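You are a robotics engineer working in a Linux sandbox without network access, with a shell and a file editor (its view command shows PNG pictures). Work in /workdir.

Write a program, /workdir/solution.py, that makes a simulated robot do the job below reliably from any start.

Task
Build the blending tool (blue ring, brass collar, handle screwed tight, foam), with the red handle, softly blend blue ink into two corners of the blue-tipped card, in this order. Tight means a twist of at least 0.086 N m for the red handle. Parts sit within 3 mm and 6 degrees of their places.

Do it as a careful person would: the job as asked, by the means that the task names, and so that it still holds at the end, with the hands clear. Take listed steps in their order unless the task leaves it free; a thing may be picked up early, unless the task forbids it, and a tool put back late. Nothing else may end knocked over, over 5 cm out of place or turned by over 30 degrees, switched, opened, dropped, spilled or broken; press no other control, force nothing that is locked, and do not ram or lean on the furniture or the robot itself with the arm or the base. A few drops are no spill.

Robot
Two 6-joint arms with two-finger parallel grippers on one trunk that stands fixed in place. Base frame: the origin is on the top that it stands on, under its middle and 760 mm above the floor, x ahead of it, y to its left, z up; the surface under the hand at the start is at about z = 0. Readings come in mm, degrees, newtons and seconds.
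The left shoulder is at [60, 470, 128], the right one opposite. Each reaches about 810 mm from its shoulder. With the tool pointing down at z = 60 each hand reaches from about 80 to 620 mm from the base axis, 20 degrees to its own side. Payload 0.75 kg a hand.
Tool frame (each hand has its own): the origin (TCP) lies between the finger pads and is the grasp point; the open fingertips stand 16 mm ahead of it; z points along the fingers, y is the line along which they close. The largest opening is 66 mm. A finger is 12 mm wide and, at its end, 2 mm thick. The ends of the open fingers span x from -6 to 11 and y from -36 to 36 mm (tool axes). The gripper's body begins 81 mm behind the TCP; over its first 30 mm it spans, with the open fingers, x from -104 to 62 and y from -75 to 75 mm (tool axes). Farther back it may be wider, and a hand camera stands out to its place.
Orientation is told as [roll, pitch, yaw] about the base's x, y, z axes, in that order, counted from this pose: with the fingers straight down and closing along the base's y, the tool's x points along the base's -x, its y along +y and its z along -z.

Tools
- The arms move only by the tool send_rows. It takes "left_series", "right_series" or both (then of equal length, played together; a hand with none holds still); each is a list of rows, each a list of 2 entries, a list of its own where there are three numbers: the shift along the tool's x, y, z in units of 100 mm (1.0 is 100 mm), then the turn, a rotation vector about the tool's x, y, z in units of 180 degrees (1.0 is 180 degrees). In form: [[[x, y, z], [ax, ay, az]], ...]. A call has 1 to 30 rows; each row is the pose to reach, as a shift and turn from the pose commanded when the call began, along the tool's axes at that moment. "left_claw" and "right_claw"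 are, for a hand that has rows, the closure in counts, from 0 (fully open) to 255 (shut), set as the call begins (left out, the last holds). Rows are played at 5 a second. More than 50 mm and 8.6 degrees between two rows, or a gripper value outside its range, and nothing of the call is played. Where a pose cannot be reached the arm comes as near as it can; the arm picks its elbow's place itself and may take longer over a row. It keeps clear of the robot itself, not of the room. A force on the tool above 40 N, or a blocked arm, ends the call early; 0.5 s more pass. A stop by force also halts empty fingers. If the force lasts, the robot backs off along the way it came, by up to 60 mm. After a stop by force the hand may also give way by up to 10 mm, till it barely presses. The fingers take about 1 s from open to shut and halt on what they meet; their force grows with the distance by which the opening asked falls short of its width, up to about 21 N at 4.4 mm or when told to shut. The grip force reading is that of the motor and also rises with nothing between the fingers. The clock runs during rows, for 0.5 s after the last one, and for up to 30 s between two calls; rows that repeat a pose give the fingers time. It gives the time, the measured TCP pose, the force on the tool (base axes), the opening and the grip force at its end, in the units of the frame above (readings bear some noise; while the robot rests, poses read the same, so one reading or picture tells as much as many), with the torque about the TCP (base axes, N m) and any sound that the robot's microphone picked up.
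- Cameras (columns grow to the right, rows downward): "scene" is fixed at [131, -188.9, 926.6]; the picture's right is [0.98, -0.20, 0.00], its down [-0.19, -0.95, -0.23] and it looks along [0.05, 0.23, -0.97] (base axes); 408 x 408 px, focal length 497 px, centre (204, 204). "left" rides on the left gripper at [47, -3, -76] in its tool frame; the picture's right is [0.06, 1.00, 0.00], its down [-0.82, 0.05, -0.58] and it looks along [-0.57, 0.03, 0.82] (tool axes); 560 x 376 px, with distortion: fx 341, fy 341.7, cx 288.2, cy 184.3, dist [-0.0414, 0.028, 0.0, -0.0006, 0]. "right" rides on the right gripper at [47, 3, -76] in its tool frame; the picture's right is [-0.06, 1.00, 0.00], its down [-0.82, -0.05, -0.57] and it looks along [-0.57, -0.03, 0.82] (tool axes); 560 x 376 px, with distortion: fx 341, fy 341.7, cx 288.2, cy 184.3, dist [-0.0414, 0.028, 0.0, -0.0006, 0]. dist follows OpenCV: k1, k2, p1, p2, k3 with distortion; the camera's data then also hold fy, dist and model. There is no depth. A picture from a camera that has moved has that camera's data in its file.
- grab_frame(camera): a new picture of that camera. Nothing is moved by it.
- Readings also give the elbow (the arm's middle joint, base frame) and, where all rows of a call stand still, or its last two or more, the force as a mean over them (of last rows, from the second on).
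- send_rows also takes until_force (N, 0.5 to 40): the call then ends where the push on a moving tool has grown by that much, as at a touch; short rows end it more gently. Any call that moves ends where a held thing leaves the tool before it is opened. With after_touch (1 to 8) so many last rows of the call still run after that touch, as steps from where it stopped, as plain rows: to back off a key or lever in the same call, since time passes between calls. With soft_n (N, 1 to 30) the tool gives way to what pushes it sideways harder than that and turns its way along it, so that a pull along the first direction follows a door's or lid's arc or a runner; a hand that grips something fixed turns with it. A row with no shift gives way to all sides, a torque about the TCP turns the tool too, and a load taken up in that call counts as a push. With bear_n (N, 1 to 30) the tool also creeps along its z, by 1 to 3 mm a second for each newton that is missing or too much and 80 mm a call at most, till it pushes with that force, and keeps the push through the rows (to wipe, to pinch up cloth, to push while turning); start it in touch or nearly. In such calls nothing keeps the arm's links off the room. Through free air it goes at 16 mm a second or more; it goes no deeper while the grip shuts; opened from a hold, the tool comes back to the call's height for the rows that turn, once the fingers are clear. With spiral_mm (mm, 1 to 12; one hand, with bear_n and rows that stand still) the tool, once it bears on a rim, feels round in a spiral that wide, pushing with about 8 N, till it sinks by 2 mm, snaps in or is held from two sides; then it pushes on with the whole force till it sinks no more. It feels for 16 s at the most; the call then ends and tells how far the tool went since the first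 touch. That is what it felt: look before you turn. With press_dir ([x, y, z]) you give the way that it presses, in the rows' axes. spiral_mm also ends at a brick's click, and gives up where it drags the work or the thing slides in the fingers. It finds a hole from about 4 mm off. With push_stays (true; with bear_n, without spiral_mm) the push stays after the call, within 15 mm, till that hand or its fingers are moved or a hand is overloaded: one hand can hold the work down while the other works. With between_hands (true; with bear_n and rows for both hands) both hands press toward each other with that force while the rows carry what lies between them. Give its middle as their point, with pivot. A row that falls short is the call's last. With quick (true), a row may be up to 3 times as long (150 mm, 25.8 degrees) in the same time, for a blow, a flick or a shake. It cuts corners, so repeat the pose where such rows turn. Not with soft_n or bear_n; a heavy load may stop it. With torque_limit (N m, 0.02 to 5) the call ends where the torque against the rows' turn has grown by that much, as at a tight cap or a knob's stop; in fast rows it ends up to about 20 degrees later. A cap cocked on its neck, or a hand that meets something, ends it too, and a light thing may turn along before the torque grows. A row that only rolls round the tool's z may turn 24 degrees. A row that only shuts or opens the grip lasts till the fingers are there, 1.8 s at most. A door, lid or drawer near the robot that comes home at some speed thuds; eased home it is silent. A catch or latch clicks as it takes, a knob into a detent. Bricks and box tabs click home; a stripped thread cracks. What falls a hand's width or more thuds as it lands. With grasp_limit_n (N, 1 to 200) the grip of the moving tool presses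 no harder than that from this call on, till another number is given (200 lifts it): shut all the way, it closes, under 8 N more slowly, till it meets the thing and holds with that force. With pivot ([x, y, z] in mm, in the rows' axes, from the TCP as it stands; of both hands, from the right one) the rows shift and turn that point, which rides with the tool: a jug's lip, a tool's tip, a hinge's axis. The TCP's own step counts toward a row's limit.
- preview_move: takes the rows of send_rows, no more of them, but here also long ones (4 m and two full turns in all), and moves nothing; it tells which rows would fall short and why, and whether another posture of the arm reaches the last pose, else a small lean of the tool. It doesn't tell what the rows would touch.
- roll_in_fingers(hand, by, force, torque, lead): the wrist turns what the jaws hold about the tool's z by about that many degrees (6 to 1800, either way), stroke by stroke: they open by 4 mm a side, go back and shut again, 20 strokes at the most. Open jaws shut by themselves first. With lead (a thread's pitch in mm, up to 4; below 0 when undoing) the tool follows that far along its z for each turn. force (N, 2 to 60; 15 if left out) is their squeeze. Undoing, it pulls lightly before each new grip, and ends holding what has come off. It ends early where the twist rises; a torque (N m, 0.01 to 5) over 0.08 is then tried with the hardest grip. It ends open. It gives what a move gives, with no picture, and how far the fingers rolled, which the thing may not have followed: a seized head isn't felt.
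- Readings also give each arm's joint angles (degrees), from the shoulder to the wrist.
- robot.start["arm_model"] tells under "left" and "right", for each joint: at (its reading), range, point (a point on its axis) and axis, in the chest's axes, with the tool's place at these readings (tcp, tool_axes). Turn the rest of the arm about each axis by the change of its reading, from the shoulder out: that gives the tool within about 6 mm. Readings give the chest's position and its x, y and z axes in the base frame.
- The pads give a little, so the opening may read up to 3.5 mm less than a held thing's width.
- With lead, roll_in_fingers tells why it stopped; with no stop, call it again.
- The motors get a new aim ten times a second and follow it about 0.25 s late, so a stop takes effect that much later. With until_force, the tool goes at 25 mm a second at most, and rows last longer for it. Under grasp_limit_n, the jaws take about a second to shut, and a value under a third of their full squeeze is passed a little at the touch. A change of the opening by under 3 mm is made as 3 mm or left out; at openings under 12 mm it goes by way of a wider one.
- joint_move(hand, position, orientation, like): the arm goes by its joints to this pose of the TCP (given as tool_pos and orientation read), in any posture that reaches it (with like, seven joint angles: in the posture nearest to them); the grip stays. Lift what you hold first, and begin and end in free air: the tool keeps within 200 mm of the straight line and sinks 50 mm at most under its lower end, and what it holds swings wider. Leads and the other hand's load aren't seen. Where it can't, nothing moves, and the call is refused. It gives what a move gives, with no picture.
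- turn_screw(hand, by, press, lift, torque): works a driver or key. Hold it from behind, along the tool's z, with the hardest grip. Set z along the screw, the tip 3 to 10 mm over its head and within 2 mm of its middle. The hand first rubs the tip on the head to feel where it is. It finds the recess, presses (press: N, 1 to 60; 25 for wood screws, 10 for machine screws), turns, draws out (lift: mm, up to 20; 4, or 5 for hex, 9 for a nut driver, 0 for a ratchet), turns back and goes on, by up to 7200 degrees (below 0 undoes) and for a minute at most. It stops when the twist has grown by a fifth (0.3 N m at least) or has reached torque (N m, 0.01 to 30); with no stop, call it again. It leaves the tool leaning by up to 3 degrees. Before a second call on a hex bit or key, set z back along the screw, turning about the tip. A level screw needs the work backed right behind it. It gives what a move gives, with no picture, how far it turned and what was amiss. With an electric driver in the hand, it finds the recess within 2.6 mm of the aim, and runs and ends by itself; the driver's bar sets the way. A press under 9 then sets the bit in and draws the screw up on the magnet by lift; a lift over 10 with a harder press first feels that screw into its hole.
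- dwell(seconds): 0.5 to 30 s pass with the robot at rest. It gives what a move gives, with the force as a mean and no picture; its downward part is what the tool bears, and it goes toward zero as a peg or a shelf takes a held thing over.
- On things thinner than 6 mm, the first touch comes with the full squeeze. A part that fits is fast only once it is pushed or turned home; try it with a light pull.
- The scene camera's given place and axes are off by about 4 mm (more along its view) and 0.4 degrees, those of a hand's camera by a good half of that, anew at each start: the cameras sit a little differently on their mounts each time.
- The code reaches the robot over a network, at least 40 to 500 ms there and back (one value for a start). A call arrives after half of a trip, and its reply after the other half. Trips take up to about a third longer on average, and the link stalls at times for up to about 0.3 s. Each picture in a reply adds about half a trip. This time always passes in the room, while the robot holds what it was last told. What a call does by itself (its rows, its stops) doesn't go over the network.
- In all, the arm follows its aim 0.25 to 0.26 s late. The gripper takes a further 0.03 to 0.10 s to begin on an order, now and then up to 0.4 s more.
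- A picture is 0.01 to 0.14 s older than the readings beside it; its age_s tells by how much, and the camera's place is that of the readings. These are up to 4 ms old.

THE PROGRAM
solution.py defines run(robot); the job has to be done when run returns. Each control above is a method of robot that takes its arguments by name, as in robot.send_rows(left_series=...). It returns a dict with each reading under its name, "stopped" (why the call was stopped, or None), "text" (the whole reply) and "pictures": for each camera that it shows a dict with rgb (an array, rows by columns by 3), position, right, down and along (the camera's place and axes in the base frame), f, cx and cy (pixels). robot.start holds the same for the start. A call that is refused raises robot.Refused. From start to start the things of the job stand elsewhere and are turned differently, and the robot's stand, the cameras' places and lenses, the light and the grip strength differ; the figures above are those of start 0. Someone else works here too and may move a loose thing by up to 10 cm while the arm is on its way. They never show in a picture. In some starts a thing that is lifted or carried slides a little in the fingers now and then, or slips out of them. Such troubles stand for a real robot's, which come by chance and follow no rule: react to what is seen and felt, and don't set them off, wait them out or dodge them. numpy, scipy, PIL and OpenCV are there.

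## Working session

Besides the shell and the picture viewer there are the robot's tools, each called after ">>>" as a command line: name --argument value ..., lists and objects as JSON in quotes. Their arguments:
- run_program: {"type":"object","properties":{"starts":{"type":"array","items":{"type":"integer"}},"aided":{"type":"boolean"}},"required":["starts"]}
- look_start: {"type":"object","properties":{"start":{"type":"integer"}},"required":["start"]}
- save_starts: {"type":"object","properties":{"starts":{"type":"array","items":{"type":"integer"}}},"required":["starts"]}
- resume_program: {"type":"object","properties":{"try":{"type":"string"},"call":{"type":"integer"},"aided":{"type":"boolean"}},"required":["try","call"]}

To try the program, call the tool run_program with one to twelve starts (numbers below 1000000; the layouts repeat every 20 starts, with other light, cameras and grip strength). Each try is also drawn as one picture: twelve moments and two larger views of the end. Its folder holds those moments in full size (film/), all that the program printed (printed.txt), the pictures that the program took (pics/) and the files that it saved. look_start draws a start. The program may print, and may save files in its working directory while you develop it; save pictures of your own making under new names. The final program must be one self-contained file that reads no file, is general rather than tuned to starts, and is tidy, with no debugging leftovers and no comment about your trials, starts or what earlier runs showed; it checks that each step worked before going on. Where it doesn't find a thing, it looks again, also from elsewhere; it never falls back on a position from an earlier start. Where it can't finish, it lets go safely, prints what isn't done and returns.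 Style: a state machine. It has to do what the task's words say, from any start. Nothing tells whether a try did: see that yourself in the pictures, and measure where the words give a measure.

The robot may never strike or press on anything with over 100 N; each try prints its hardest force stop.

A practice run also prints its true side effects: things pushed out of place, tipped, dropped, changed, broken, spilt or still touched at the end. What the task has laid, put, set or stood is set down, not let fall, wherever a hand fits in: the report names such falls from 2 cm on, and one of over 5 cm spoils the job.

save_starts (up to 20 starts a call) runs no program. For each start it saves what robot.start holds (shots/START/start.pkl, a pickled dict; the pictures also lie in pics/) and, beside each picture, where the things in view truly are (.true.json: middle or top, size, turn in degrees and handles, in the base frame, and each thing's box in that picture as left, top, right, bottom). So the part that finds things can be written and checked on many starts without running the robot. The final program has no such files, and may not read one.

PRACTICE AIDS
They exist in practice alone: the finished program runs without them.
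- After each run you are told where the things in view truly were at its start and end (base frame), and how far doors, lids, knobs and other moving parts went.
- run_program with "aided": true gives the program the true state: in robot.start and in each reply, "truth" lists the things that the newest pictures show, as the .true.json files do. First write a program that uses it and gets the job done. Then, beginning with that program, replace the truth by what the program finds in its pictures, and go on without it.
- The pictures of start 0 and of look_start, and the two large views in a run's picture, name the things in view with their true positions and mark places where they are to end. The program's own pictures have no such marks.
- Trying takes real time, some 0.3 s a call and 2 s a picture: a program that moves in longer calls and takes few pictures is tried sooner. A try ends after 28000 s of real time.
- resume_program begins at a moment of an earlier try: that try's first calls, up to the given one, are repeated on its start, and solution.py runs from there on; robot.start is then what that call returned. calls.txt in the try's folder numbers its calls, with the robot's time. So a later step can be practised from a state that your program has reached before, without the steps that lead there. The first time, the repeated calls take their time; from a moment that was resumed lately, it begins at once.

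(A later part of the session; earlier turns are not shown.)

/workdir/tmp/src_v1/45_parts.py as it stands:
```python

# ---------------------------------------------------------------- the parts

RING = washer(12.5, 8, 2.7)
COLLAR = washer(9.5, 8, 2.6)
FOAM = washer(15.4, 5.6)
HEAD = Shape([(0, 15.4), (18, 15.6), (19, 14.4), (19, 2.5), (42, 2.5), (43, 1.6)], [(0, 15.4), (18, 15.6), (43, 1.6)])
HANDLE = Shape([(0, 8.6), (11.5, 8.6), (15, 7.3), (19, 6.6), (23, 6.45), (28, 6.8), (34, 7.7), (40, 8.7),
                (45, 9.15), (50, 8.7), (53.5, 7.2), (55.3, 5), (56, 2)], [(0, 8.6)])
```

```bash
cd /workdir && cat src/40_fit.py src/45_parts.py
```

```text
# ---------------------------------------------------------------- fitting turned parts to pictures

# Brightness, red over green and green over blue, as logarithms and counted from the table's.
COLOURS = {"table": ((-0.75, 0.31), (-0.16, 0.45), (-0.25, 0.17)), "felt": ((-0.3, 0.6), (-0.5, -0.31), (-0.19, -0.02)),
           "blue": ((-0.8, 1.0), (-0.65, -0.15), (-1.3, -0.42)), "brass": ((-1.2, 1.2), (-0.25, 0.25), (0.3, 1.6)),
           "wood": ((0.27, 0.95), (-0.15, 0.02), (-0.01, 0.2)), "red": ((-1.2, 0.6), (0.5, 2.0), (-0.4, 0.2)),
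           "grey": ((-0.8, -0.05), (-0.3, -0.15), (-0.32, -0.15)), "black": ((-2.5, -0.35), (-0.4, -0.1), (-0.45, -0.09)),
           "white": ((0.6, 2.0), (-0.45, -0.1), (-0.8, -0.04))}
FINGER = ((17.5, (-4.5, 9.5), (-0.5, 3.5)), (-8, (-14, 15), (0, 16)), (-35, (-25, 20), (0, 28)), (-55, (-25, 20), (0, 36)))


class Shape:
    """A turned part: its outline from foot to top, and the circles that show as edges, as (height, radius)."""

    def __init__(self, outline, rims):
        self.outline, self.rims = np.array(outline, float), rims
        self.radius, self.height = self.outline[:, 1].max(), self.outline[-1, 0]

    def pierced(self, points, ways, axis):
        """Which rays, from points counted from the foot, run through the part."""
        spots = points[:, None] + np.geomspace(1.0, 90.0, 22)[:, None] * ways[:, None]
        h = spots @ axis
        r = np.sqrt(np.maximum((spots ** 2).sum(-1) - h * h, 0))
        below, above = (np.interp(h + d, *self.outline.T, left=0, right=0) for d in (-0.15, 0.15))
        return (r < np.minimum(below, above) - 0.2).any(1)

    def contour(self, fit, eye, silhouette=False):
        """Points of the edges seen from the eye, the way each runs, and the way out of the part."""
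        axis, view = fit.axis, eye - fit.foot
        across = view - (view @ axis) * axis
        reach = max(norm(across), 1e-6)
        e1 = across / reach if reach > 1e-6 else unit(np.cross(axis, [0.6, 0.8, 0]))
        e2 = np.cross(axis, e1)
        points, runs, outs = [], [], []

        def circle(count):
            phi = (np.arange(count) + 0.5) * 2 * math.pi / count
            return np.outer(np.cos(phi), e1) + np.outer(np.sin(phi), e2)

        for height, radius in self.rims:
            radial = circle(36 if radius > 5 else 12)
            points.append(height * axis + radius * radial)
            runs.append(np.cross(axis, radial))
            outs.append(radial + (axis if height > self.outline[0, 0] else -axis))
        below = None
        for (h0, r0), (h1, r1) in zip(self.outline[:-1], self.outline[1:]):
            length = math.hypot(h1 - h0, r1 - r0) + 1e-9
            n_radial, n_axial = (h1 - h0) / length, (r0 - r1) / length
            if below and n_axial > below[1] and (h0, r0) not in self.rims:
                radial = circle(24)
                corner = h0 * axis + r0 * radial
                facing = [((view - corner) * (a * radial + b * axis)).sum(1) > 0 for a, b in (below, (n_radial, n_axial))]
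                edge = facing[0] != facing[1]
                points.append(corner[edge])
                runs.append(np.cross(axis, radial[edge]))
                outs.append(radial[edge])
            below = n_radial, n_axial
            count = max(1, round(length / 2.5)) if n_radial > 0.1 else 0
            for t in (np.arange(count) + 0.5) / max(count, 1):
                h, r = h0 + t * (h1 - h0), r0 + t * (r1 - r0)
                cos = (r * n_radial - n_axial * (view @ axis - h)) / (n_radial * reach)
                if abs(cos) < 0.98:
                    radial = cos * e1 + np.outer([1, -1], math.sqrt(1 - cos * cos) * e2)
                    normal = n_radial * radial + n_axial * axis
                    points.append(h * axis + r * radial)
                    runs.append(np.cross(normal, (view - points[-1]) / norm(view)))
                    outs.append(normal)
        points, runs, outs = np.concatenate(points), np.concatenate(runs), np.concatenate(outs)
        ways = (view - points) / np.linalg.norm(view - points, axis=1, keepdims=True)
        seen = ~self.pierced(points, ways, axis)
        if silhouette:
            seen &= ~self.pierced(points, -ways, axis)
        return fit.foot + points[seen], runs[seen], outs[seen]

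    def skin(self, fit, margin=0.0):
        """Points all over the part's surface."""
        across = unit(np.cross(fit.axis, [0.6, 0.8, 0.001]))
        radial = np.array([turn(fit.axis * k * math.pi / 6) @ across for k in range(12)])
        return np.concatenate([fit.at(h) + (r + margin) * radial for h, r in self.outline])

    def distance(self, fit, points):
        """The least distance of the points from the part, below 0 if one lies inside."""
        d = points - fit.foot
        h = d @ fit.axis
        r = np.sqrt(np.maximum((d * d).sum(1) - h * h, 0))
        return min(gap_of(r - max(r0, r1), np.maximum(h0 - h, h - h1)).min()
                   for (h0, r0), (h1, r1) in zip(self.outline[:-1], self.outline[1:]) if h1 > h0)

    def raised(self, height):
        return Shape(self.outline + [height, 0], [(h + height, r) for h, r in self.rims])

    def under(self, other, seat):
        """The shape of this part with another one sitting on it at the height `seat`."""
        top = seat + other.height
        outline = [p for p in self.outline if p[0] < seat] + [(seat, self.outline[self.outline[:, 0] == seat, 1].max())]
        outline += list(other.raised(seat).outline)
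        if self.height > top:
            outline += [(top, np.interp(top, *self.outline.T))] + [p for p in self.outline if p[0] > top]
        return Shape(outline, self.rims + other.raised(seat).rims)


def washer(radius, height, hole=0.0):
    holes = [(0, hole), (height, hole)] if hole else []
    return Shape([(0, radius), (height, radius)], [(0, radius), (height, radius)] + holes)


class Shot(Camera):
    """A hand camera's picture; knows which of its pixels the fingers hide."""

    def __init__(self, picture, arm, q, width):
        super().__init__(picture, *arm.camera_pose(q))
        self.tool, self.width = arm.pose(q), width
        self.prepare()

    def prepare(self):
        self.image = blur(self.rgb.astype(np.float32), 0.7)
        self.colour = (log_colour(self.image) - table_colour(self.rgb)).astype(np.float32)
        self.free = np.ones(self.rgb.shape[:2], np.float32)
        self.maps = {}
        p, R = self.tool
        for side in (-1, 1):
            self.hide([p + R @ (x, side * (self.width / 2 + y), z) for z, xs, ys in FINGER for x in xs for y in ys])

    def hide(self, points):
        outline = cv2.convexHull(self.project(points).astype(np.int32))
        cv2.fillConvexPoly(self.free, outline, 0)
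        cv2.polylines(self.free, [outline], True, 0, 5)

    def unmasked(self):
        shot = copy.copy(self)
        shot.free = np.ones_like(self.free)
        return shot

    def shows(self, points):
        uv = self.project(np.atleast_2d(points))
        return self.inside(uv, 3) & (sample(self.free, uv) > 0.5)

    def likeness(self, colour):
        """For each pixel, from 0 to 1, how well it has that colour."""
        if colour not in self.maps:
            low, high = np.float32(COLOURS[colour]).T
            inside = np.minimum(self.colour - low, high - self.colour) / np.float32([0.2, 0.06, 0.08])
            self.maps[colour] = np.clip(0.5 + inside, 0, 1).min(-1)
            if colour == "red":
                self.maps[colour] = np.clip((self.image[..., 0] - self.image[..., 1]) / (0.45 * self.image.sum(-1) + 5), 0, 1)
        return self.maps[colour]


class Fit:
    """Where a part lies: the middle of its foot, its axis, and the share of its edges that the pictures confirm."""

    def __init__(self, foot, axis=UP, support=0.0):
        self.foot, self.axis, self.support = np.array(foot, float), unit(axis), support

    def at(self, height):
        return self.foot + height * self.axis

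    @property
    def tilt(self):
        return angle_between(self.axis, UP * (1 if self.axis[2] >= 0 else -1))


def outline_in(shot, shape, fit, silhouette):
    """The contour's points, their pixels, and the way out of the part in the picture."""
    points, runs, outs = shape.contour(fit, shot.p, silhouette)
    uv = shot.project(points)
    along = shot.project(points + 0.1 * runs) - uv
    normal = np.stack([along[:, 1], -along[:, 0]], -1) / (np.linalg.norm(along, axis=1, keepdims=True) + 1e-9)
    return points, uv, normal * np.where(((shot.project(points + 0.1 * outs) - uv) * normal).sum(1) < 0, -1, 1)[:, None]


def edge_offsets(shot, uv, normal, window, colour):
    """How many pixels off each contour point the picture's edge lies, and how clear that edge is."""
    steps = np.arange(-window - 1.5, window + 1.6, 0.5)
    lines = uv[:, None] + steps[:, None] * normal[:, None]
    if colour:
        profile = sample(shot.likeness(colour), lines)
        slope = np.maximum(profile[:, :-2] - profile[:, 2:], 0) / 0.1
    else:
        profile = sample(shot.image, lines)
        slope = np.linalg.norm(profile[:, 2:] - profile[:, :-2], axis=-1) / (6 + 0.01 * profile[:, 1:-1].sum(-1))
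    slope *= sample(shot.free, lines)[:, 1:-1]
    steps = steps[1:-1]
    peaks = (slope[:, 1:-1] >= slope[:, :-2]) & (slope[:, 1:-1] > slope[:, 2:])
    best = 1 + np.argmax(peaks * np.sqrt(slope[:, 1:-1]) * np.exp(-0.7 * (steps[1:-1] / window) ** 2), axis=1)
    k = np.arange(len(best))
    offset = steps[best] + 0.5 * np.clip(peak_offset(slope[k, best - 1], slope[k, best], slope[k, best + 1]), -1, 1)
    return offset, np.clip(slope[k, best] - 0.3, 0, 1) * peaks[k, best - 1]


def refine(sights, fit, windows, spread):
    """Move a fit onto what several sights show, each a shot, a shape, and a colour to follow (None: all edges).

    `windows` are the search widths of the rounds (mm); `spread` is how far the fit may stray
    from the start: sideways and in height (mm), and in tilt (degrees).
    """
    start, fit = fit, Fit(fit.foot, fit.axis)
    prior = 1 / np.array([spread[0], spread[0], spread[1]] + [math.radians(spread[2])] * 3) ** 2
    for window in windows:
        H = np.diag(prior)
        g = prior * np.r_[start.foot - fit.foot, np.cross(fit.axis, start.axis)]
        agree, seen, total = 0.0, 0, 0
        for shot, shape, colour in sights:
            points, uv, normal = outline_in(shot, shape, fit, bool(colour))
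            shown = shot.shows(points)
            seen, total = seen + shown.sum(), total + len(points)
            if not shown.any():
                continue
            points, uv, normal = points[shown], uv[shown], normal[shown]
            pixels = max(2.0, window * shot.scale(fit.foot))
            offset, strength = edge_offsets(shot, uv, normal, pixels, colour)
            shift = np.stack([((shot.project(points + 0.1 * e) - uv) * normal).sum(1) * 10 for e in np.eye(3)], -1)
            J = np.c_[shift, np.cross(points - fit.foot, shift)]
            weight = strength / (1 + (offset / (0.35 * pixels)) ** 2) / max(1.0, 0.3 * pixels) ** 2
            H, g = H + J.T @ (J * weight[:, None]), g + J.T @ (weight * offset)
            agree += (strength * np.exp(-0.5 * (offset / (0.5 + 0.25 * shot.scale(fit.foot))) ** 2)).sum()
        step = np.linalg.solve(H, g)
        fit = Fit(fit.foot + step[:3], turn(step[3:]) @ fit.axis, agree / max(seen, 0.5 * total, 1))
    return fit


def best_fit(sights, starts, spread):
    """The best of the fits that grow from several starts."""
    fits = [refine(sights, start, (2, 1.5, 1, 0.7, 0.5), spread) for start in starts]
    return max(fits, key=lambda fit: fit.support)


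def scan(shots, shape, fit, reach, colour=None):
    """Slide a fit sideways, by up to `reach` mm, to where its contour lies best on the pictures' edges."""
    step = 2.0 if colour else 1.0
    ticks = np.arange(-(reach // step), reach // step + 1) * step
    shifts = np.array([(x, y, 0.0) for x in ticks for y in ticks if math.hypot(x, y) <= reach])
    score = np.zeros(len(shifts))
    for shot in shots:
        points, _, normal = outline_in(shot, shape, fit, bool(colour))
        spots = shot.project(points + shifts[:, None])
        if colour:
            inner, outer = (sample(shot.likeness(colour), spots + side * 2 * shot.scale(fit.foot) * normal) for side in (-1, 1))
            slope = inner - outer
        else:
            inner, outer = (sample(shot.image, spots + side * 1.2 * normal) for side in (-1, 1))
            slope = np.linalg.norm(outer - inner, axis=-1) / (12 + 0.02 * (outer + inner).sum(-1))
        score += (np.minimum(slope, 1) * sample(shot.free, spots) * shot.inside(spots, 2)).mean(1) / len(shots)
    return Fit(fit.foot + shifts[np.argmax(score)], fit.axis, score.max())


# ---------------------------------------------------------------- the parts, and finding them

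class Part:
    """A thing to look for.

    `patches` are circles on it (height, radius) that show its colour. Each of `rests` is a way to
    lie: its tilt, and the level of the coloured spot over the table and over the part's foot.
    """

    def __init__(self, name, shape, colour, patches, rests):
        self.name, self.shape, self.colour, self.patches, self.rests = name, shape, colour, patches, rests
        self.levels = sorted({level for _, level, _ in rests})
        self.border = colour if name == "red handle" else None

    def sights(self, shots):
        return [(shot, self.shape, self.border) for shot in shots]

    def held_sights(self, shot):
        """What shows of the part between the fingers: its edges beyond them, and all of a handle's outline."""
        if self.colour != "red":
            return self.sights([shot])
        handle = (shot.unmasked(), HANDLE.shape.raised(self.shape.height - HANDLE.shape.height), "red")
        return [handle] + self.sights([shot]) * (self is not HANDLE)

    def middle(self, fit):
        return fit.at(self.shape.height / 2)

    def poses(self, spot):
        for tilt, level, height in self.rests:
            if level == spot[2]:
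                turns = [0] if not tilt else range(0, 360, 15 if self.shape.height > 30 else 45)
                for yaw in turns:
                    axis = math.cos(math.radians(tilt)) * UP + math.sin(math.radians(tilt)) * heading(yaw)
                    yield Fit(spot - height * axis, axis)

    def tint(self, shots, fit):
        """How well the part's colour shows where the fit puts it; glare may spoil it in some of the shots."""
        points, shares = Shape(self.patches, []).skin(fit), []
        for shot in shots:
            uv, shown = shot.project(points), shot.shows(points)
            glare = (sample(shot.image, uv)[:, :2].min(1) > 225) * 0.6 * (self.colour == "brass")
            if shown.mean() > 0.33:
                shares.append(np.maximum(sample(shot.likeness(self.colour), uv), glare)[shown].mean())
        return (max(shares) + np.mean(shares)) / 2 if shares else 0.0

    def fit(self, shots, pose, windows=(2, 1.5, 1, 0.7, 0.5, 0.5)):
        """Refine a pose; a part that turns out to stand upright, or to rest on the table or the board, is held to that."""
        sights = self.sights(shots)
        fit = refine(sights, pose, windows, (6, 6, 25 if pose.tilt > 1 else 0.01))
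        if pose.tilt > 1 and fit.tilt < 9:
            fit = refine(sights, Fit(self.middle(fit) - UP * self.shape.height / 2), windows[-3:], (3, 3, 0.01))
        axis = unit(at_height(fit.axis, 0.01)) if self is HANDLE and fit.tilt > 86 else fit.axis
        resting = Fit(self.middle(fit) - axis * self.shape.height / 2, axis)
        lowest = self.shape.skin(resting)[:, 2].min()
        drop = min(lowest, lowest - BOARD_TOP, key=abs)
        if abs(drop) > 3.0:
            return fit
        resting = refine(sights, Fit(resting.foot - drop * UP, axis), windows[-4:], (3, 0.02, 0.01))
        return resting if resting.support > fit.support - (0.2 if fit.tilt < 1 else 0.07) else fit

    def merit(self, shots, fit):
        lowest = self.shape.skin(fit)[:, 2].min()
        tint = min(1.0, self.tint(shots, fit) / (0.4 if self.colour == "brass" else 0.75))
        afloat = self in STACKS and min(abs(lowest), abs(lowest - BOARD_TOP)) > 2.2
        return (fit.support * (0.3 + 0.7 * tint ** 2) * (0.95 if fit.tilt > 1 else 1.0) * (0.7 if afloat else 1.0)
                * (lowest > -3.0))

    def spots(self, shots, near, reach):
        """Places where the part's colour shows in a patch of about its size."""
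        found = []
        for level in self.levels:
            share = top_view(shots, self.colour, level)[0]
            sigma = 0.6 * self.shape.radius / CELL
            score = (blur(share, sigma) - blur(share, 2.5 * sigma)) * (np.linalg.norm(GRID - near[:2], axis=-1) < reach)
            peaks = (score == cv2.dilate(score, np.ones((13, 13)))) & (score > 0.06)
            found += [(score[y, x], at_height(GRID[y, x], level)) for y, x in np.argwhere(peaks)]
        return [spot for _, spot in sorted(found, key=lambda entry: -entry[0])[:6]]

    def find(self, shots, near, reach):
        """Fits of the part within `reach` mm of a place, the likeliest first."""
        fits = []
        for spot in self.spots(shots, near, reach) + [at_height(near, level) for level in self.levels]:
            views = sorted((shot for shot in shots if shot.shows(spot)[0]), key=lambda shot: norm(shot.p - spot))[:3]
            poses = [scan(views, self.shape, pose, 12 if self.border else 7, self.border) for pose in self.poses(spot)]
            for pose in sorted(poses, key=lambda pose: -pose.support - 0.1 * (pose.tilt < 1))[:4] if views else []:
                fit = self.fit(views, pose)
                fits.append(Fit(fit.foot, fit.axis, self.merit(views, fit) * (1.0 if len(views) > 1 else 0.8)))
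        return sorted(fits, key=lambda fit: -fit.support)


def top_view(shots, colour, level):
    """The share of the shots in which each cell of a level has that colour, and how many show it."""
    points = np.dstack([GRID, np.full(GRID_SHAPE, level)])
    total, count = np.zeros((2,) + GRID_SHAPE, np.float32)
    for shot in shots:
        uv = shot.project(points)
        shown = shot.inside(uv, 2) * sample(shot.free, uv) * (np.linalg.norm(points - shot.p, axis=-1) < 2.2 * shot.p[2])
        total, count = total + shown * sample(shot.likeness(colour), uv), count + shown
    return (total / np.maximum(count, 1)).astype(np.float32), count


HEAD_TOP, RING_TOP, COLLAR_TOP, STUD_TOP, FOAM_THICKNESS, BOARD_TOP = 19.0, 27.0, 35.0, 43.0, 5.6, 9.0
HEAD_SHAPE = Shape([(0, 15.4), (18, 15.6), (19, 14.4), (19, 2.5), (42, 2.5), (43, 1.6)], [(0, 15.4), (18, 15.6), (43, 1.6)])
HANDLE_SHAPE = Shape([(0, 8.5), (5, 8.5), (9, 8.8), (11.5, 8.5), (15, 7.2), (19, 6.5), (23, 6.4), (28, 6.8), (34, 7.75),
                      (40, 8.5), (45, 8.95), (50, 8.55), (53.5, 7.1), (55.3, 5), (56, 2)], [(0, 8.5)])

RING = Part("blue ring", washer(12.5, 8, 2.7), "blue", [(4, 7)], [(0, 11, 7), (35, 11, 4), (90, 11, 4)])
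COLLAR = Part("brass collar", washer(9.5, 8, 2.6), "brass", [(4, 4.5)], [(0, 9, 7), (35, 9, 4), (90, 9, 4)])
HANDLE = Part("red handle", HANDLE_SHAPE, "red", [(4, 4), (22, 3), (45, 4)], [(90, 12, 36), (0, 45, 45)])
FOAM = Part("foam", washer(15.4, FOAM_THICKNESS), "grey", [(FOAM_THICKNESS, 8)], [(0, 14, 5), (0, 5, 5)])
HEAD = Part("wooden head", HEAD_SHAPE, "wood", [(19, 10)], [(0, 19, 19)])
WITH_RING = Part("head with the ring", HEAD.shape.under(RING.shape, HEAD_TOP), "blue", [(27, 7)], [(0, 27, 27)])
WITH_COLLAR = Part("head with the collar", WITH_RING.shape.under(COLLAR.shape, RING_TOP), "brass", [(35, 6.5)], [(0, 35, 35)])
WITH_HANDLE = Part("tool", WITH_COLLAR.shape.under(HANDLE.shape, COLLAR_TOP), "red", [(42, 4), (80, 4)], [(0, 80, 80), (99, 12, 70)])
WITH_FOAM = Part("tool with the foam", FOAM.shape.under(WITH_HANDLE.shape, FOAM_THICKNESS), "red", [(48, 4), (85, 4)],
                 [(0, 85, 85), (99, 12, 76)])
STACKS = [HEAD, WITH_RING, WITH_COLLAR, WITH_HANDLE, WITH_FOAM]
```

```bash
cd /workdir && cat src/50_room.py dev/ck.py dev/t.sh dev/mk.sh dev/v.py tmp/m1.py
```

```text
# ---------------------------------------------------------------- flat things: board, card and ink pad

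class Slab:
    """A flat, oblong thing. Its coloured outline reaches from the level `foot` up to `top`."""

    def __init__(self, name, size, colour, foot, top):
        self.name, self.colour, self.foot, self.top = name, colour, foot, top
        self.half, self.height = np.array(size[:2]) / 2, size[2]

    def track(self, shots, place, windows=(14, 10, 6, 3, 2, 1.5)):
        """Move a place onto the border of the slab's colour."""
        ticks = np.linspace(-0.9, 0.9, 21)
        flat = np.array([(t, side) for t in ticks for side in (-1, 1)] + [(side, t) for t in ticks for side in (-1, 1)])
        for window in windows:
            H, g, agree, seen = np.diag([0.01, 0.01, 20.0]), np.zeros(3), 0.0, 0
            for shot in shots:
                points, outs = place.at(flat * self.half), np.trunc(flat) @ place.axes
                points[:, 2] = np.where(((shot.p - points) * outs).sum(1) > 0, self.foot, self.top)
                shown = shot.shows(points)
                if not shown.any():
                    continue
                points, outs, uv = points[shown], outs[shown], shot.project(points[shown])
                offset, strength = edge_offsets(shot, uv, (shot.project(points + 0.5 * outs) - uv), 2 * window, self.colour)
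                offset = offset / 2
                J = np.c_[outs[:, :2], np.cross(points - place.centre, outs)[:, 2]]
                weight = strength / (1 + (offset / (0.5 * window)) ** 2)
                H, g = H + J.T @ (J * weight[:, None]), g + J.T @ (weight * offset)
                agree, seen = agree + (strength * (np.abs(offset) < 2.0)).sum(), seen + len(uv)
            step = np.linalg.solve(H, g)
            place = Place(self, place.centre + [step[0], step[1], 0], place.yaw + math.degrees(step[2]),
                          agree / max(seen, 0.4 * len(flat)))
        return place

    def find(self, shots):
        """Places of slabs like this one in the shots, the clearest first."""
        mask = (top_view(shots, self.colour, self.top)[0] > 0.5).astype(np.uint8)
        places = []
        for contour in cv2.findContours(cv2.morphologyEx(mask, cv2.MORPH_OPEN, np.ones((5, 5))),
                                        cv2.RETR_EXTERNAL, cv2.CHAIN_APPROX_SIMPLE)[0]:
            centre, sides, yaw = cv2.minAreaRect(contour)
            if 0.5 < cv2.contourArea(contour) * CELL ** 2 / (4 * self.half.prod()) < 1.6:
                place = Place(self, at_height(GRID_ORIGIN + CELL * np.array(centre), self.top), yaw + 90 * (sides[1] > sides[0]))
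                place = self.track(shots, place)
                inner = place.at(np.random.default_rng(0).uniform(-0.8, 0.8, (60, 2)) * self.half)
                filled = on_grid(mask.astype(np.float32), inner).mean()
                places.append(Place(self, place.centre, place.yaw, place.support * min(1.0, filled / 0.75)))
        return sorted((place for place in places if place.support > 0.45), key=lambda place: -place.support)


class Place:
    """Where a slab lies, and the share of its edges that the pictures confirm."""

    def __init__(self, slab, centre, yaw, support=0.0):
        self.slab, self.centre, self.yaw, self.support = slab, centre, yaw, support
        self.axes = np.array([heading(yaw), heading(yaw + 90)])

    def at(self, local):
        return self.centre + np.asarray(local, float) @ self.axes

    def beyond(self, points):
        """How far points lie outside the slab's edges, seen from above."""
        past = np.abs((points - self.centre) @ self.axes.T) - self.slab.half
        return gap_of(past[..., 0], past[..., 1])


def on_grid(image, points):
    return sample(image, (points[:, :2] - GRID_ORIGIN) / CELL)


FELT, FRAME = Slab("parts board", (99, 99, BOARD_TOP), "felt", BOARD_TOP, BOARD_TOP), 5.5
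CARD = Slab("blue-tipped card", (139.7, 108, 0.5), "white", 0.0, 0.5)
PAD = Slab("open ink pad", (94, 66, 15), "black", 0.0, 5.0)
CORNERS = np.array([(1, 1), (-1, 1), (-1, -1), (1, -1)])


def corner_tints(shots, card):
    """How blue each corner of the card is (log of blue over red, counted from the card's white); NaN if unseen."""
    def paper(shot, local):
        """The blueness of the points that show paper, their share, and the share of those that are overexposed."""
        points = card.at(local)
        colour, red = sample(shot.colour, shot.project(points)), sample(shot.image, shot.project(points))[:, 0]
        good = shot.shows(points) & (colour[:, 0] > 0.25) & (colour[:, 1] < -0.12)
        return -(colour[good, 1] + colour[good, 2]), good.mean(), (red[good] > 250).sum() / max(good.sum(), 1)

    inset = np.array([(a, b) for a in range(3, 17) for b in range(3, 17) if a + b <= 21])
    middle = np.array([(a, b) for a in range(-66, 67, 4) for b in range(-50, 51, 4)])
    tints = np.full((len(shots), 4), np.nan)
    for row, shot in zip(tints, shots):
        white, share, overexposed = paper(shot, middle)
        for k, corner in enumerate(CORNERS if share > 0.25 else []):
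            blue, share, _ = paper(shot, corner * (CARD.half - inset))
            if share > 0.7:
                row[k] = (blue.mean() - np.percentile(white, 35)) * (1 + 0.25 * overexposed)
    return np.array([max((tint for tint in column if tint == tint), default=np.nan) for column in tints.T])


# ---------------------------------------------------------------- the room

class Room:
    """What is known of the table: the job's things at their places, and where other things stand."""
    LOW, HIGH = 35.0, 55.0

    def __init__(self):
        self.floor = np.zeros(GRID_SHAPE, bool)
        self.fits, self.places, self.foreign, self.pictures = {}, {}, None, 0

    def chart(self, shots):
        share, count = top_view(shots, "table", 0.0)
        self.floor = np.where(count > 0.5, share > 0.62, self.floor)
        self.foreign = None

    def note(self, part, fit):
        """Enter a part's place; the cells that it hides count as bare."""
        self.fits[part] = fit
        outline = (part.shape.skin(fit, 11)[:, :2] - GRID_ORIGIN) / CELL
        self.floor |= cv2.fillConvexPoly(np.zeros(GRID_SHAPE, np.uint8), cv2.convexHull(outline.astype(np.int32)), 1) > 0
        self.foreign = None

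    def note_slab(self, place):
        self.places[place.slab] = place
        self.floor |= place.beyond(np.dstack([GRID, np.zeros(GRID_SHAPE)])) < (FRAME + 9 if place.slab is FELT else 3)
        self.foreign = None

    def foreign_maps(self):
        """Distances from other things; slim ones are taken to be low, broad ones high."""
        if self.foreign is None:
            self.foreign, taken = [], 1 - self.floor.astype(np.uint8)
            for steps, height in ((((cv2.MORPH_OPEN, 3), (cv2.MORPH_CLOSE, 11)), self.LOW), (((cv2.MORPH_OPEN, 31),), self.HIGH)):
                for step, size in steps:
                    taken = cv2.morphologyEx(taken, step, cv2.getStructuringElement(cv2.MORPH_ELLIPSE, (size, size)))
                away, within = (np.minimum(cv2.distanceTransform(mask, cv2.DIST_L2, 3), 500) for mask in (1 - taken, taken))
                self.foreign.append((CELL * (away - within), height))
        return self.foreign

    def known_gaps(self, points, without=None):
        """The distances of a cloud of points from each known thing."""
        x, y, z = points.T
        radius, from_arms = np.hypot(x, y), np.hypot(x - 50, np.abs(y) - 470)
        gaps = [radius.min() - 35, gap_of(radius - 52, z - 35).min(), gap_of(from_arms - 110, z - 100).min()]
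        for slab, place in self.places.items():
            if slab is not CARD:
                gaps.append(gap_of(place.beyond(points) - FRAME * (slab is FELT), z - slab.height + 1).min())
        for part, fit in self.fits.items():
            if part is not without:
                gaps.append(part.shape.distance(fit, points))
        return np.array(gaps)

    def foreign_gaps(self, points):
        return np.array([gap_of(on_grid(away, points), points[:, 2] - height).min() for away, height in self.foreign_maps()])

    def gap(self, points, without=None):
        return min(self.known_gaps(points, without).min(), self.foreign_gaps(points).min())

    def ease(self, points, without=None, enough=12.0):
        """How roomy it is for a cloud of points: 0 at best, below -100 where it meets a known thing."""
        known = self.known_gaps(points, without)
        return ((np.minimum(known, enough) - enough).sum() + 200 * min(known.min(), 0) - 100 * (known.min() < 0)
                + (np.clip(self.foreign_gaps(points), -enough, enough) - enough).sum())

    def level(self, points):
        """The height of the ground under points."""
        return BOARD_TOP * (self.places[FELT].beyond(points) < FRAME)


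import pickle, time, os
np.set_printoptions(precision=2,suppress=True,linewidth=250,legacy='1.25')
RESUME=None
LIMIT_T,LIMIT_F=2000,5
class Abort(BaseException): pass
ROBOT=None
class Rec:
    """dev wrapper: logs every call"""
    def __init__(s,robot):
        s._r=robot; s.start=robot.start; s.Refused=robot.Refused; s.log=[]; s.n=0; s.T={}; s.t=0; s.eat(robot.start)
    def eat(s,o):
        s.t=o.get('time_s',s.t)
        for t in o.get('truth',[]): s.T[t['name']]=t
        for l in o.get('text','').split('\n'):
            if ('sound' in l or 'heard' in l) and 'none' not in l.lower(): trace('SOUND',s.n,l[:150])
    def __getattr__(s,name):
        f=getattr(s._r,name)
        def g(**kw):
            s.n+=1; o=f(**kw); s.eat(o); return o
        return g
CONST={k:v for k,v in list(globals().items()) if isinstance(v,(Part,Slab))}
class Pk(pickle.Pickler):
    def persistent_id(s,o):
        if isinstance(o,Rec): return 'robot'
        if isinstance(o,(Part,Slab)): return [k for k,v in CONST.items() if v is o][0]
        if isinstance(o,State): return 'State.'+o.name
    def reducer_override(s,o):
        if isinstance(o,type) or type(o).__name__ not in globals() or not isinstance(globals()[type(o).__name__],type) or isinstance(o,Rotation): return NotImplemented
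        return (dict,(),None,None,iter([('__cls__',type(o).__name__),('d',{k:v for k,v in o.__dict__.items() if k not in('grain','maps','image','free','colour','foreign')})]))
def revive(o,memo):
    if isinstance(o,dict) and '__cls__' in o:
        if id(o) not in memo:
            c=globals()[o['__cls__']]; x=memo[id(o)]=c.__new__(c)
            x.__dict__.update({k:revive(v,memo) for k,v in o['d'].items()})
            if c is View: x.grain=None
            if c is Room: x.foreign=None; x.__dict__.setdefault('pictures',0)
            if c is Shot: x.prepare()
        return memo[id(o)]
    if isinstance(o,collections.Counter): return o
    if isinstance(o,dict): return {k:revive(v,memo) for k,v in o.items()}
    if isinstance(o,(list,tuple)): return type(o)(revive(v,memo) for v in o)
    return o
def dump(name,o): Pk(open(name,'wb')).dump(o)
def load(name,robot=None):
    u=type('U',(pickle.Unpickler,),{'persistent_load':lambda s,p:robot if p=='robot' else eval(p)})(open(name,'rb')); raw=u.load(); return revive(raw,{})
def show(a): return '%.2f'%a if isinstance(a,(float,np.floating)) else str(a).replace('array','')
LOG=[]
def trace(*a,fits=None):
    line=' '.join(map(show,a))
    if fits and ROBOT: line+=f' #{len(ROBOT.log)}'; ROBOT.log.append((line,fits))
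    LOG.append(line)
    if ROBOT: open('trace.txt','a').write(line+'\n')
    elif os.environ.get('TRACE'): print(line)
def mark(job):
    r=job.robot
    T=' '.join(f"{k[-4:]}{np.array(r.T[k]['centre'],int).tolist()}t{r.T[k]['tilt']}y{r.T[k]['yaw']:.0f}".replace(' ','') for k in('wooden head','blue ring','brass collar','red handle','fresh foam disc') if k in r.T)
    trace(f'== {job.state.name} call {r.n} t{r.t:.0f} p{job.room.pictures}',T)
    if r.t>LIMIT_T or sum(job.failures.values())>=LIMIT_F: raise Abort()
    if job.state not in(State.CALIBRATE,State.SURVEY): dump(f'ck{r.n}.pkl',(r.n,r.T,job))
_print=print
def print(*a,**k):
    _print(*a,**k)
    if ROBOT: trace('!!',*a)
import sys
MOVES=[]
_send=Arm.send
def send_logged(a,aims,rest=3,**o):
    q0=a.q.copy()
    try: _send(a,aims,rest,**o)
    finally:
        f=sys._getframe(1); names=[]
        while f and len(names)<6: names.append(f.f_code.co_name); f=f.f_back
        r=a.reply; MOVES.append(dict(n=ROBOT and ROBOT.n,hand=a.hand,by=[n for n in names if n!='send'],q0=q0,aims=np.array(aims[-3:]),rest=rest,q=a.q.copy(),lag=a.lag.copy(),pose=a.pose(),J=a.chain.jacobian(a.q),F=r.get(a.hand+'_ft_force'),w=a.width,load=getattr(a,'grip',None) and a.grip.part.name))
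Arm.send=send_logged
def run(robot):
    global ROBOT
    ROBOT=robot=Rec(robot)
    try:
        if RESUME:
            robot.n,T,job=load('/workdir/runs/'+RESUME+'.pkl',robot); robot.T={**T,**robot.T}
        else: job=Job(robot)
        job.run(); trace('== end call',robot.n)
    except Abort: trace('ABORT')
    finally: dump('log.pkl',robot.log); pickle.dump(MOVES,open('moves.pkl','wb'))
# usage: sh dev/t.sh run [from-pattern] ; short trace
sed -E 's/ +/ /g; s/\[ /[/g; s/ \]/]/g; s/, /,/g' /workdir/runs/$1*/trace.txt
cd /workdir; cat src/*.py dev/ck.py dev/viz.py > dev/s.py
cat src/*.py dev/ck.py > solution.py
if [ -n "$1" ]; then echo "RESUME='$1'" >> solution.py; fi
if [ -n "$2" ]; then cat $2 >> solution.py; fi
python -m py_compile solution.py
# usage: python dev/v.py run idx[,idx..] [size]
import sys; sys.path.insert(0,'/workdir/dev')
from s import *
import glob
run=glob.glob(f'/workdir/runs/{sys.argv[1]}*')[0]
L=load(run+'/log.pkl'); size=float(sys.argv[3]) if len(sys.argv)>3 else 0
ims=[];lab=[]
for k in map(int,sys.argv[2].split(',')):
    line,(shots,part,fit)=L[k]
    for s in (shots if isinstance(shots,list) else [shots]):
        if isinstance(part,Slab):
            im=np.ascontiguousarray(s.rgb[:,:,::-1]); cv2.polylines(im,[s.project(fit.at(CORNERS*part.half)).astype(np.int32)],True,(0,255,0),1); ims.append(im)
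        elif size<0: ims.append(np.ascontiguousarray(s.rgb[:,:,::-1]))
        else: ims.append(overlay(s,[(part.shape,fit)],size or max(45,part.shape.height*1.3),5))
        lab.append(f'#{k}')
mont(ims,'/workdir/tmp/v.png',min(len(ims),4 if ims[0].shape[1]<400 else 2),1,lab)
import sys,pickle,numpy as np
np.set_printoptions(precision=2,suppress=True,linewidth=200)
M=pickle.load(open(f'runs/{sys.argv[1]}/moves.pkl','rb'))
for m in M:
    if int(sys.argv[2])<=m['n']<=int(sys.argv[3]):
        d=np.degrees
        print(m['n'],m['hand'][0],m['by'][0][:6],m['by'][1][:6],'r',m['rest'],'dq',d(m['q']-m['q0']),'lag',d(m['aims'][-1]-m['q']),'p',np.round(m['pose'][0],1))
print(d(m['lag']))
```

```bash
cd /workdir && sh dev/t.sh 046_start45 | grep -v '^grip' | cut -c1-170 | sed -n 1,175p
```

```text
== CALIBRATE call 0 t0 p0 head[239,-52,22]t0y94 ring[324,-68,4]t0y-31 llar[330,-143,4]t0y45 ndle[181,-43,9]t89y164 disc[220,-130,12]t180y-96
right [1 1 1 1 1 1 1 1 1 1 1 1] [0. 0.51 -0.04 1.75 1.09 -1.03]
left [1 1 1 1 1 1 1 1 1 1 1] [0.01 0.2 0.23 4.07 2.41 0.33]
== SURVEY call 53 t125 p23 head[239,-52,22]t0y94 ring[324,-68,4]t0y-31 llar[330,-143,4]t0y45 ndle[181,-43,9]t89y164 disc[220,-130,12]t180y-96
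{'wooden head': ([232.61,-52.51,-0.]),'blue ring': ([317.84,-68.65,-0.]),'brass collar': ([324.08,-143.38,-0.]),'red handle': ([165.68,-70.27,10.41]),'foam': ([213.87,-13
== INSPECT call 53 t125 p23 head[239,-52,22]t0y94 ring[324,-68,4]t0y-31 llar[330,-143,4]t0y45 ndle[181,-43,9]t89y164 disc[220,-130,12]t180y-96
examine [232.61 -52.51 21.5] [('wooden head',([232.5 ,-52.47,-0.]),0,0.86),('head with the ring',([232.51,-52.47,-0.]),0,0.18)] #0
== RING call 58 t148 p25 head[239,-52,22]t0y94 ring[324,-68,4]t0y-31 llar[330,-143,4]t0y45 ndle[181,-43,9]t89y164 disc[220,-130,12]t180y-96
examine [317.84 -68.65 4.] [('blue ring',([317.72,-68.6 ,0.]),0,0.9)] #1
grasp blue ring right (([319.22,-66.01,17.5]),([0.,0.,-1.]),39.0)
last look blue ring [-0.29 -0.08 0.] 0.94 #2
at 0.57 [-0.7 0.18 0.35]
width 24.00
stud [0.16 -0.12 0.] 0.87 #4
over 0.06 [0.05 0.05 1.39]
height 37.42 [2.41 0.09 0.]
seat [1.06 0.59 0.54]
== INSPECT call 93 t201 p29 head[240,-52,22]t0y94 ring[240,-53,23]t0y-23 llar[330,-143,4]t0y45 ndle[181,-43,9]t89y164 disc[220,-130,12]t180y-96
examine [233.72 -52. 21.5] [('wooden head',([234.29,-53.06,-0.]),0,0.21),('head with the ring',([234.35,-53.29,0.]),0,0.76),('head with the collar',([234.3 ,-53.29,-0.]),
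== COLLAR call 98 t209 p31 head[240,-52,22]t0y94 ring[240,-53,23]t0y-23 llar[330,-143,4]t0y45 ndle[181,-43,9]t89y164 disc[220,-130,12]t180y-96
examine [324.08 -143.38 4.] [('brass collar',([324.1 ,-143.38,0.]),0,0.85)] #6
grasp brass collar right (([326.7 ,-141.88,17.5]),([0.,0.,-1.]),33.0)
last look brass collar [-0.09 0. 0.01] 0.80 #7
at 0.50 [-0.16 -0.8 0.42]
width 17.80
stud [-0.26 -0.39 -0.] 0.77 #9
over 0.31 [-0.56 -0.12 -0.4]
height 43.31 [-0.49 0.1 -0.]
stud [0.05 1.14 -0.] 0.81 #11
over 0.29 [-0.23 0.08 -1.79]
height 37.39 [1.84 0.41 0.01]
seat [0.29 1.26 0.19]
== INSPECT call 140 t272 p36 head[242,-51,22]t0y94 ring[242,-51,23]t0y-24 llar[242,-50,31]t0y83 ndle[181,-43,9]t89y164 disc[220,-130,12]t180y-96
examine [234.43 -51.28 21.5] [('head with the ring',([235.54,-51.49,-0.]),0,0.21),('head with the collar',([235.72,-51.32,-0.]),0,0.74),('tool',([159.4 ,-102.89,27.27]),7
== STAND call 145 t280 p38 head[242,-51,22]t0y94 ring[242,-51,23]t0y-24 llar[242,-50,31]t0y83 ndle[181,-43,9]t89y164 disc[220,-130,12]t180y-96
examine [174.19 -43.63 9.06] [('red handle',([164.23,-69.9 ,8.7]),89,0.81)] #13
grasp red handle right (([182.54,-23.66,16.48]),([-0.16,-0.39,-0.91]),34)
last look red handle [-0.72 0.16 0.] 0.88 #14
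at 0.29 [0.35 0.66 0.37]
width 17.20
put red handle -3.55 [206.44 36.83 50.1] [-0.79 0.45 -0.42] tilt 0.00
sunk True [0.91 0.48 -0.29]
examine [200.92 40.62 27.72] [('red handle',([202.11,42.79,-0.]),0,0.82)] #16
grasp red handle right (([202.11,43.79,19.]),([0.,0.,-1.]),34)
last look red handle [-0.46 -0.27 -0.01] 0.87 #17
at 0.82 [-0.9 0.43 0.05]
width 16.50
stud [-0.26 -0.13 -0.] 0.73 #19
over 0.96 [0.34 0.88 -0.06]
height 42.76 [0.53 0.68 -0.]
stud [0.05 0.07 0.] 0.75 #21
over 0.58 [-0.42 -0.36 0.7]
height 42.28 [0.49 -0.82 -0.]
stud [0.57 0.78 -0.] 0.75 #23
over 0.19 [1.21 0.04 -1.42]
height 42.52 [0.55 0.52 0.]
stud [0.16 0.12 -0.] 0.77 #25
over 0.34 [-0.69 0.09 -1.1]
height 42.50 [0. -0.14 -0.]
stud [-0.13 0.08 -0.] 0.77 #27
over 0.31 [0.32 0.27 -1.9]
height 42.42 [0.14 0.52 -0.]
stud [0.52 0.25 -0.] 0.81 #29
over 0.49 [0.49 -0.36 -0.45]
height 42.54 [1.11 -0.63 -0.]
stud [-0.1 -0.29 -0.] 0.78 #31
over 1.30 [2.48 -1.13 0.15]
height 42.46 [2.22 -0.79 -0.]
stud [0.08 -0.32 -0.] 0.85 #33
over 0.86 [-1.79 -0.85 0.33]
height 37.94 [-3.47 -0.32 0.01]
== SCREW call 281 t489 p53 head[241,-51,22]t1y93 ring[242,-51,23]t1y-26 llar[241,-51,31]t1y84 ndle[242,-50,66]t1y99 disc[220,-130,12]t180y-96
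stroke 0.89 [233.58 -51.79 36.83] 16.50
last look red handle [0.43 1.12 0.] 0.75 #34
at 0.62 [-0.52 -1.27 -1.66]
width 16.50
stroke 1.78 [233. -50.4 36.49] 16.50
last look red handle [1.08 -1.47 0.01] 0.77 #35
at 0.14 [0.13 0.03 -2.16]
width 16.50
stroke 2.67 [234.83 -52.49 35.07] 16.10
last look red handle [1.2 -1.34 0.01] 0.79 #36
at 0.77 [0.59 0.58 -1.66]
width 15.80
stroke 3.56 [237.03 -54.1 34.99] 15.80
last look red handle [-2.95 -2.59 0.] 0.30 #37
!! Trouble with screwing the handle on: the red handle is no longer where it was
== INSPECT call 333 t582 p57 head[239,-58,22]t0y51 ring[239,-58,23]t0y-69 llar[238,-58,31]t0y41 ndle[239,-58,64]t0y-76 disc[220,-130,12]t180y-96
examine [237.03 -54.1 45.5] [('head with the collar',([232.42,-58.6 ,-0.]),0,0.16),('tool',([232.52,-58.72,-0.01]),0,0.73)] #38
== SCREW call 338 t590 p59 head[239,-58,22]t0y51 ring[239,-58,23]t0y-69 llar[238,-58,31]t0y41 ndle[239,-58,64]t0y-76 disc[220,-130,12]t180y-96
grasp tool right (([232.02,-57.85,53.99]),([0.,0.,-1.]),34)
last look tool [0.19 -0.07 -0.01] 0.78 #39
at 0.08 [0.6 -0.29 -1.26]
width 16.50
stroke 0.59 [234.34 -57.59 -0.54] 16.50
last look red handle [2.08 2.01 -0.01] 0.58 #40
at 0.78 [0.16 -1.47 -0.57]
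width 16.50
stroke 1.48 [236.81 -53.44 36.91] 16.50
last look red handle [1.52 -0.86 -0.01] 0.66 #41
at 0.34 [-0.55 -1.01 -2.73]
width 16.10
stroke 2.37 [238.43 -52.15 36.67] 16.10
last look red handle [-1.87 0.05 -0.] 0.20 #42
!! Trouble with screwing the handle on: the red handle is no longer where it was
== INSPECT call 388 t679 p63 head[238,-54,22]t0y144 ring[238,-53,23]t0y24 llar[238,-54,31]t0y134 ndle[238,-54,63]t0y164 disc[220,-130,12]t180y-96
examine [238.43 -52.15 45.5] [('head with the collar',([232.03,-54.2 ,-0.]),0,0.16),('tool',([232.23,-54.19,-0.]),0,0.73)] #43
== SCREW call 393 t687 p65 head[238,-54,22]t0y144 ring[238,-53,23]t0y24 llar[238,-54,31]t0y134 ndle[238,-54,63]t0y164 disc[220,-130,12]t180y-96
grasp tool right (([231.73,-53.32,54.]),([0.,0.,-1.]),34)
last look tool [0.13 0.04 -0.01] 0.79 #44
at 0.34 [0.26 -0.19 0.26]
width 16.50
stroke 0.59 [232.54 -50.87 -0.55] 16.50
last look red handle [1.98 1.09 -0.01] 0.50 #45
at 0.20 [0.25 0.05 0.2]
width 16.50
stroke 1.48 [234.58 -47.64 37.59] 16.50
last look red handle [2.52 -0.06 -0.02] 0.58 #46
at 0.66 [1.06 0.75 -1.13]
width 16.10
stroke 2.37 [240.29 -47.97 36.48] 9.50
last look red handle [0. 0. 0.] 0.00 #47
!! Trouble with screwing the handle on: the red handle is no longer where it was
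== INSPECT call 439 t771 p69 head[284,-12,15]t96y-41 ring[285,-11,15]t96y127 llar[290,-5,14]t96y-40 ndle[310,19,11]t96y-42 disc[220,-130,12]t180y-96
examine [240.29 -47.97 45.5] [('head with the collar',([285.14,-6.03,0.]),0,0.14),('tool',([259.89,-47.19,23.48]),80,0.18)] #48
examine [293.76 4.55 14.14] [('head with the collar',([288.21,1.76,-0.]),0,0.05),('tool',([263.85,-29.68,18.54]),83,0.75)] #49
grasp tool right (([293.22,5.33,21.43]),([0.,0.,-1.]),34)
last look tool [-0.39 -0.2 -0.01] 0.83 #50
at 0.08 [-0.83 -1.25 -2.17]
width 16.30
put tool -1.59 [296.84 4.56 18.81] [0. 0. -1.] tilt 83.48
sunk True [-0.03 0.13 0.34]
== INSPECT call 478 t860 p79 head[292,27,15]t96y-151 ring[293,26,15]t96y17 llar[297,19,14]t96y-150 ndle[313,-9,11]t96y-152 disc[220,-130,12]t180y-96
examine [297.42 4.57 13.31] [('head with the collar',([291.5 ,7.81,-0.]),0,0.12),('tool',([274.49,44.85,19.32]),83,0.66)] #52
grasp tool right (([300.22,0.76,19.18]),([-0.32,0.56,-0.77]),34)
last look tool [0.71 -0.79 -0.03] 0.72 #53
at 1.10 [-0.23 1.25 0.4]
width 16.50
put tool -0.34 [293.28 -4.39 50.26] [0.73 0.42 -0.54] tilt 0.00
sunk True [2.15 2.83 0.67]
== INSPECT call 507 t917 p83 head[313,4,22]t0y-73 ring[313,4,23]t0y167 llar[313,4,31]t0y-81 ndle[313,4,63]t0y-61 disc[220,-130,12]t180y-96
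examine [302.2 2.87 46.28] [('head with the collar',([306.62,3.2 ,-0.]),0,0.17),('tool',([306.47,3.22,-0.]),0,0.74)] #55
== SCREW call 512 t927 p85 head[313,4,22]t0y-73 ring[313,4,23]t0y167 llar[313,4,31]t0y-81 ndle[313,4,63]t0y-61 disc[220,-130,12]t180y-96
grasp tool right (([306.97,4.08,54.]),([0.,0.,-1.]),34)
last look tool [-0.25 -0.11 -0.01] 0.74 #56
at 0.47 [-0.4 -1.08 -2.25]
width 16.50
stroke 0.44 [307.21 4.05 -1.35] 16.10
last look red handle [2.34 1.63 -0.01] 0.55 #57
at 1.34 [-1.14 -1.67 -1.17]
width 16.30
stroke 1.33 [306.92 9.4 37.26] 16.30
last look red handle [1.76 -1.43 -0.01] 0.56 #58
at 1.42 [0.72 0.78 0.37]
width 16.30
stroke 2.21 [310.41 9.21 36.4] 16.30
last look red handle [1.25 -1.77 -0.01] 0.58 #59
at 0.61 [0.89 0.34 -0.83]
width 16.50
stroke 3.10 [313.94 8.6 35.79] 16.50
last look red handle [0.98 -0.61 -0.01] 0.62 #60
at 0.42 [-1.08 -1.43 -2.38]
width 16.50
stroke 3.99 [313.72 8.95 34.5] 16.50
last look red handle [1.11 -0.79 -0.01] 0.64 #61
at 1.07 [-0.66 0.71 -1.2]
width 16.50
stroke 4.88 [313.78 9.73 33.08] 15.80
== TIGHTEN call 590 t1070 p91 head[321,9,22]t0y1 ring[321,9,23]t0y-119 llar[321,10,31]t0y-7 ndle[321,9,63]t0y12 disc[220,-130,12]t180y-96
examine [313.78 9.73 45.5] [('tool',([314.82,8.59,-0.01]),0,0.74)] #62
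grasp tool right (([315.32,9.46,53.99]),([0.,0.,-1.]),34)
last look tool [-0.26 -0.29 -0.01] 0.72 #63
at 0.57 [-1.03 0.03 -0.07]
width 16.50
stayed 0.22
```

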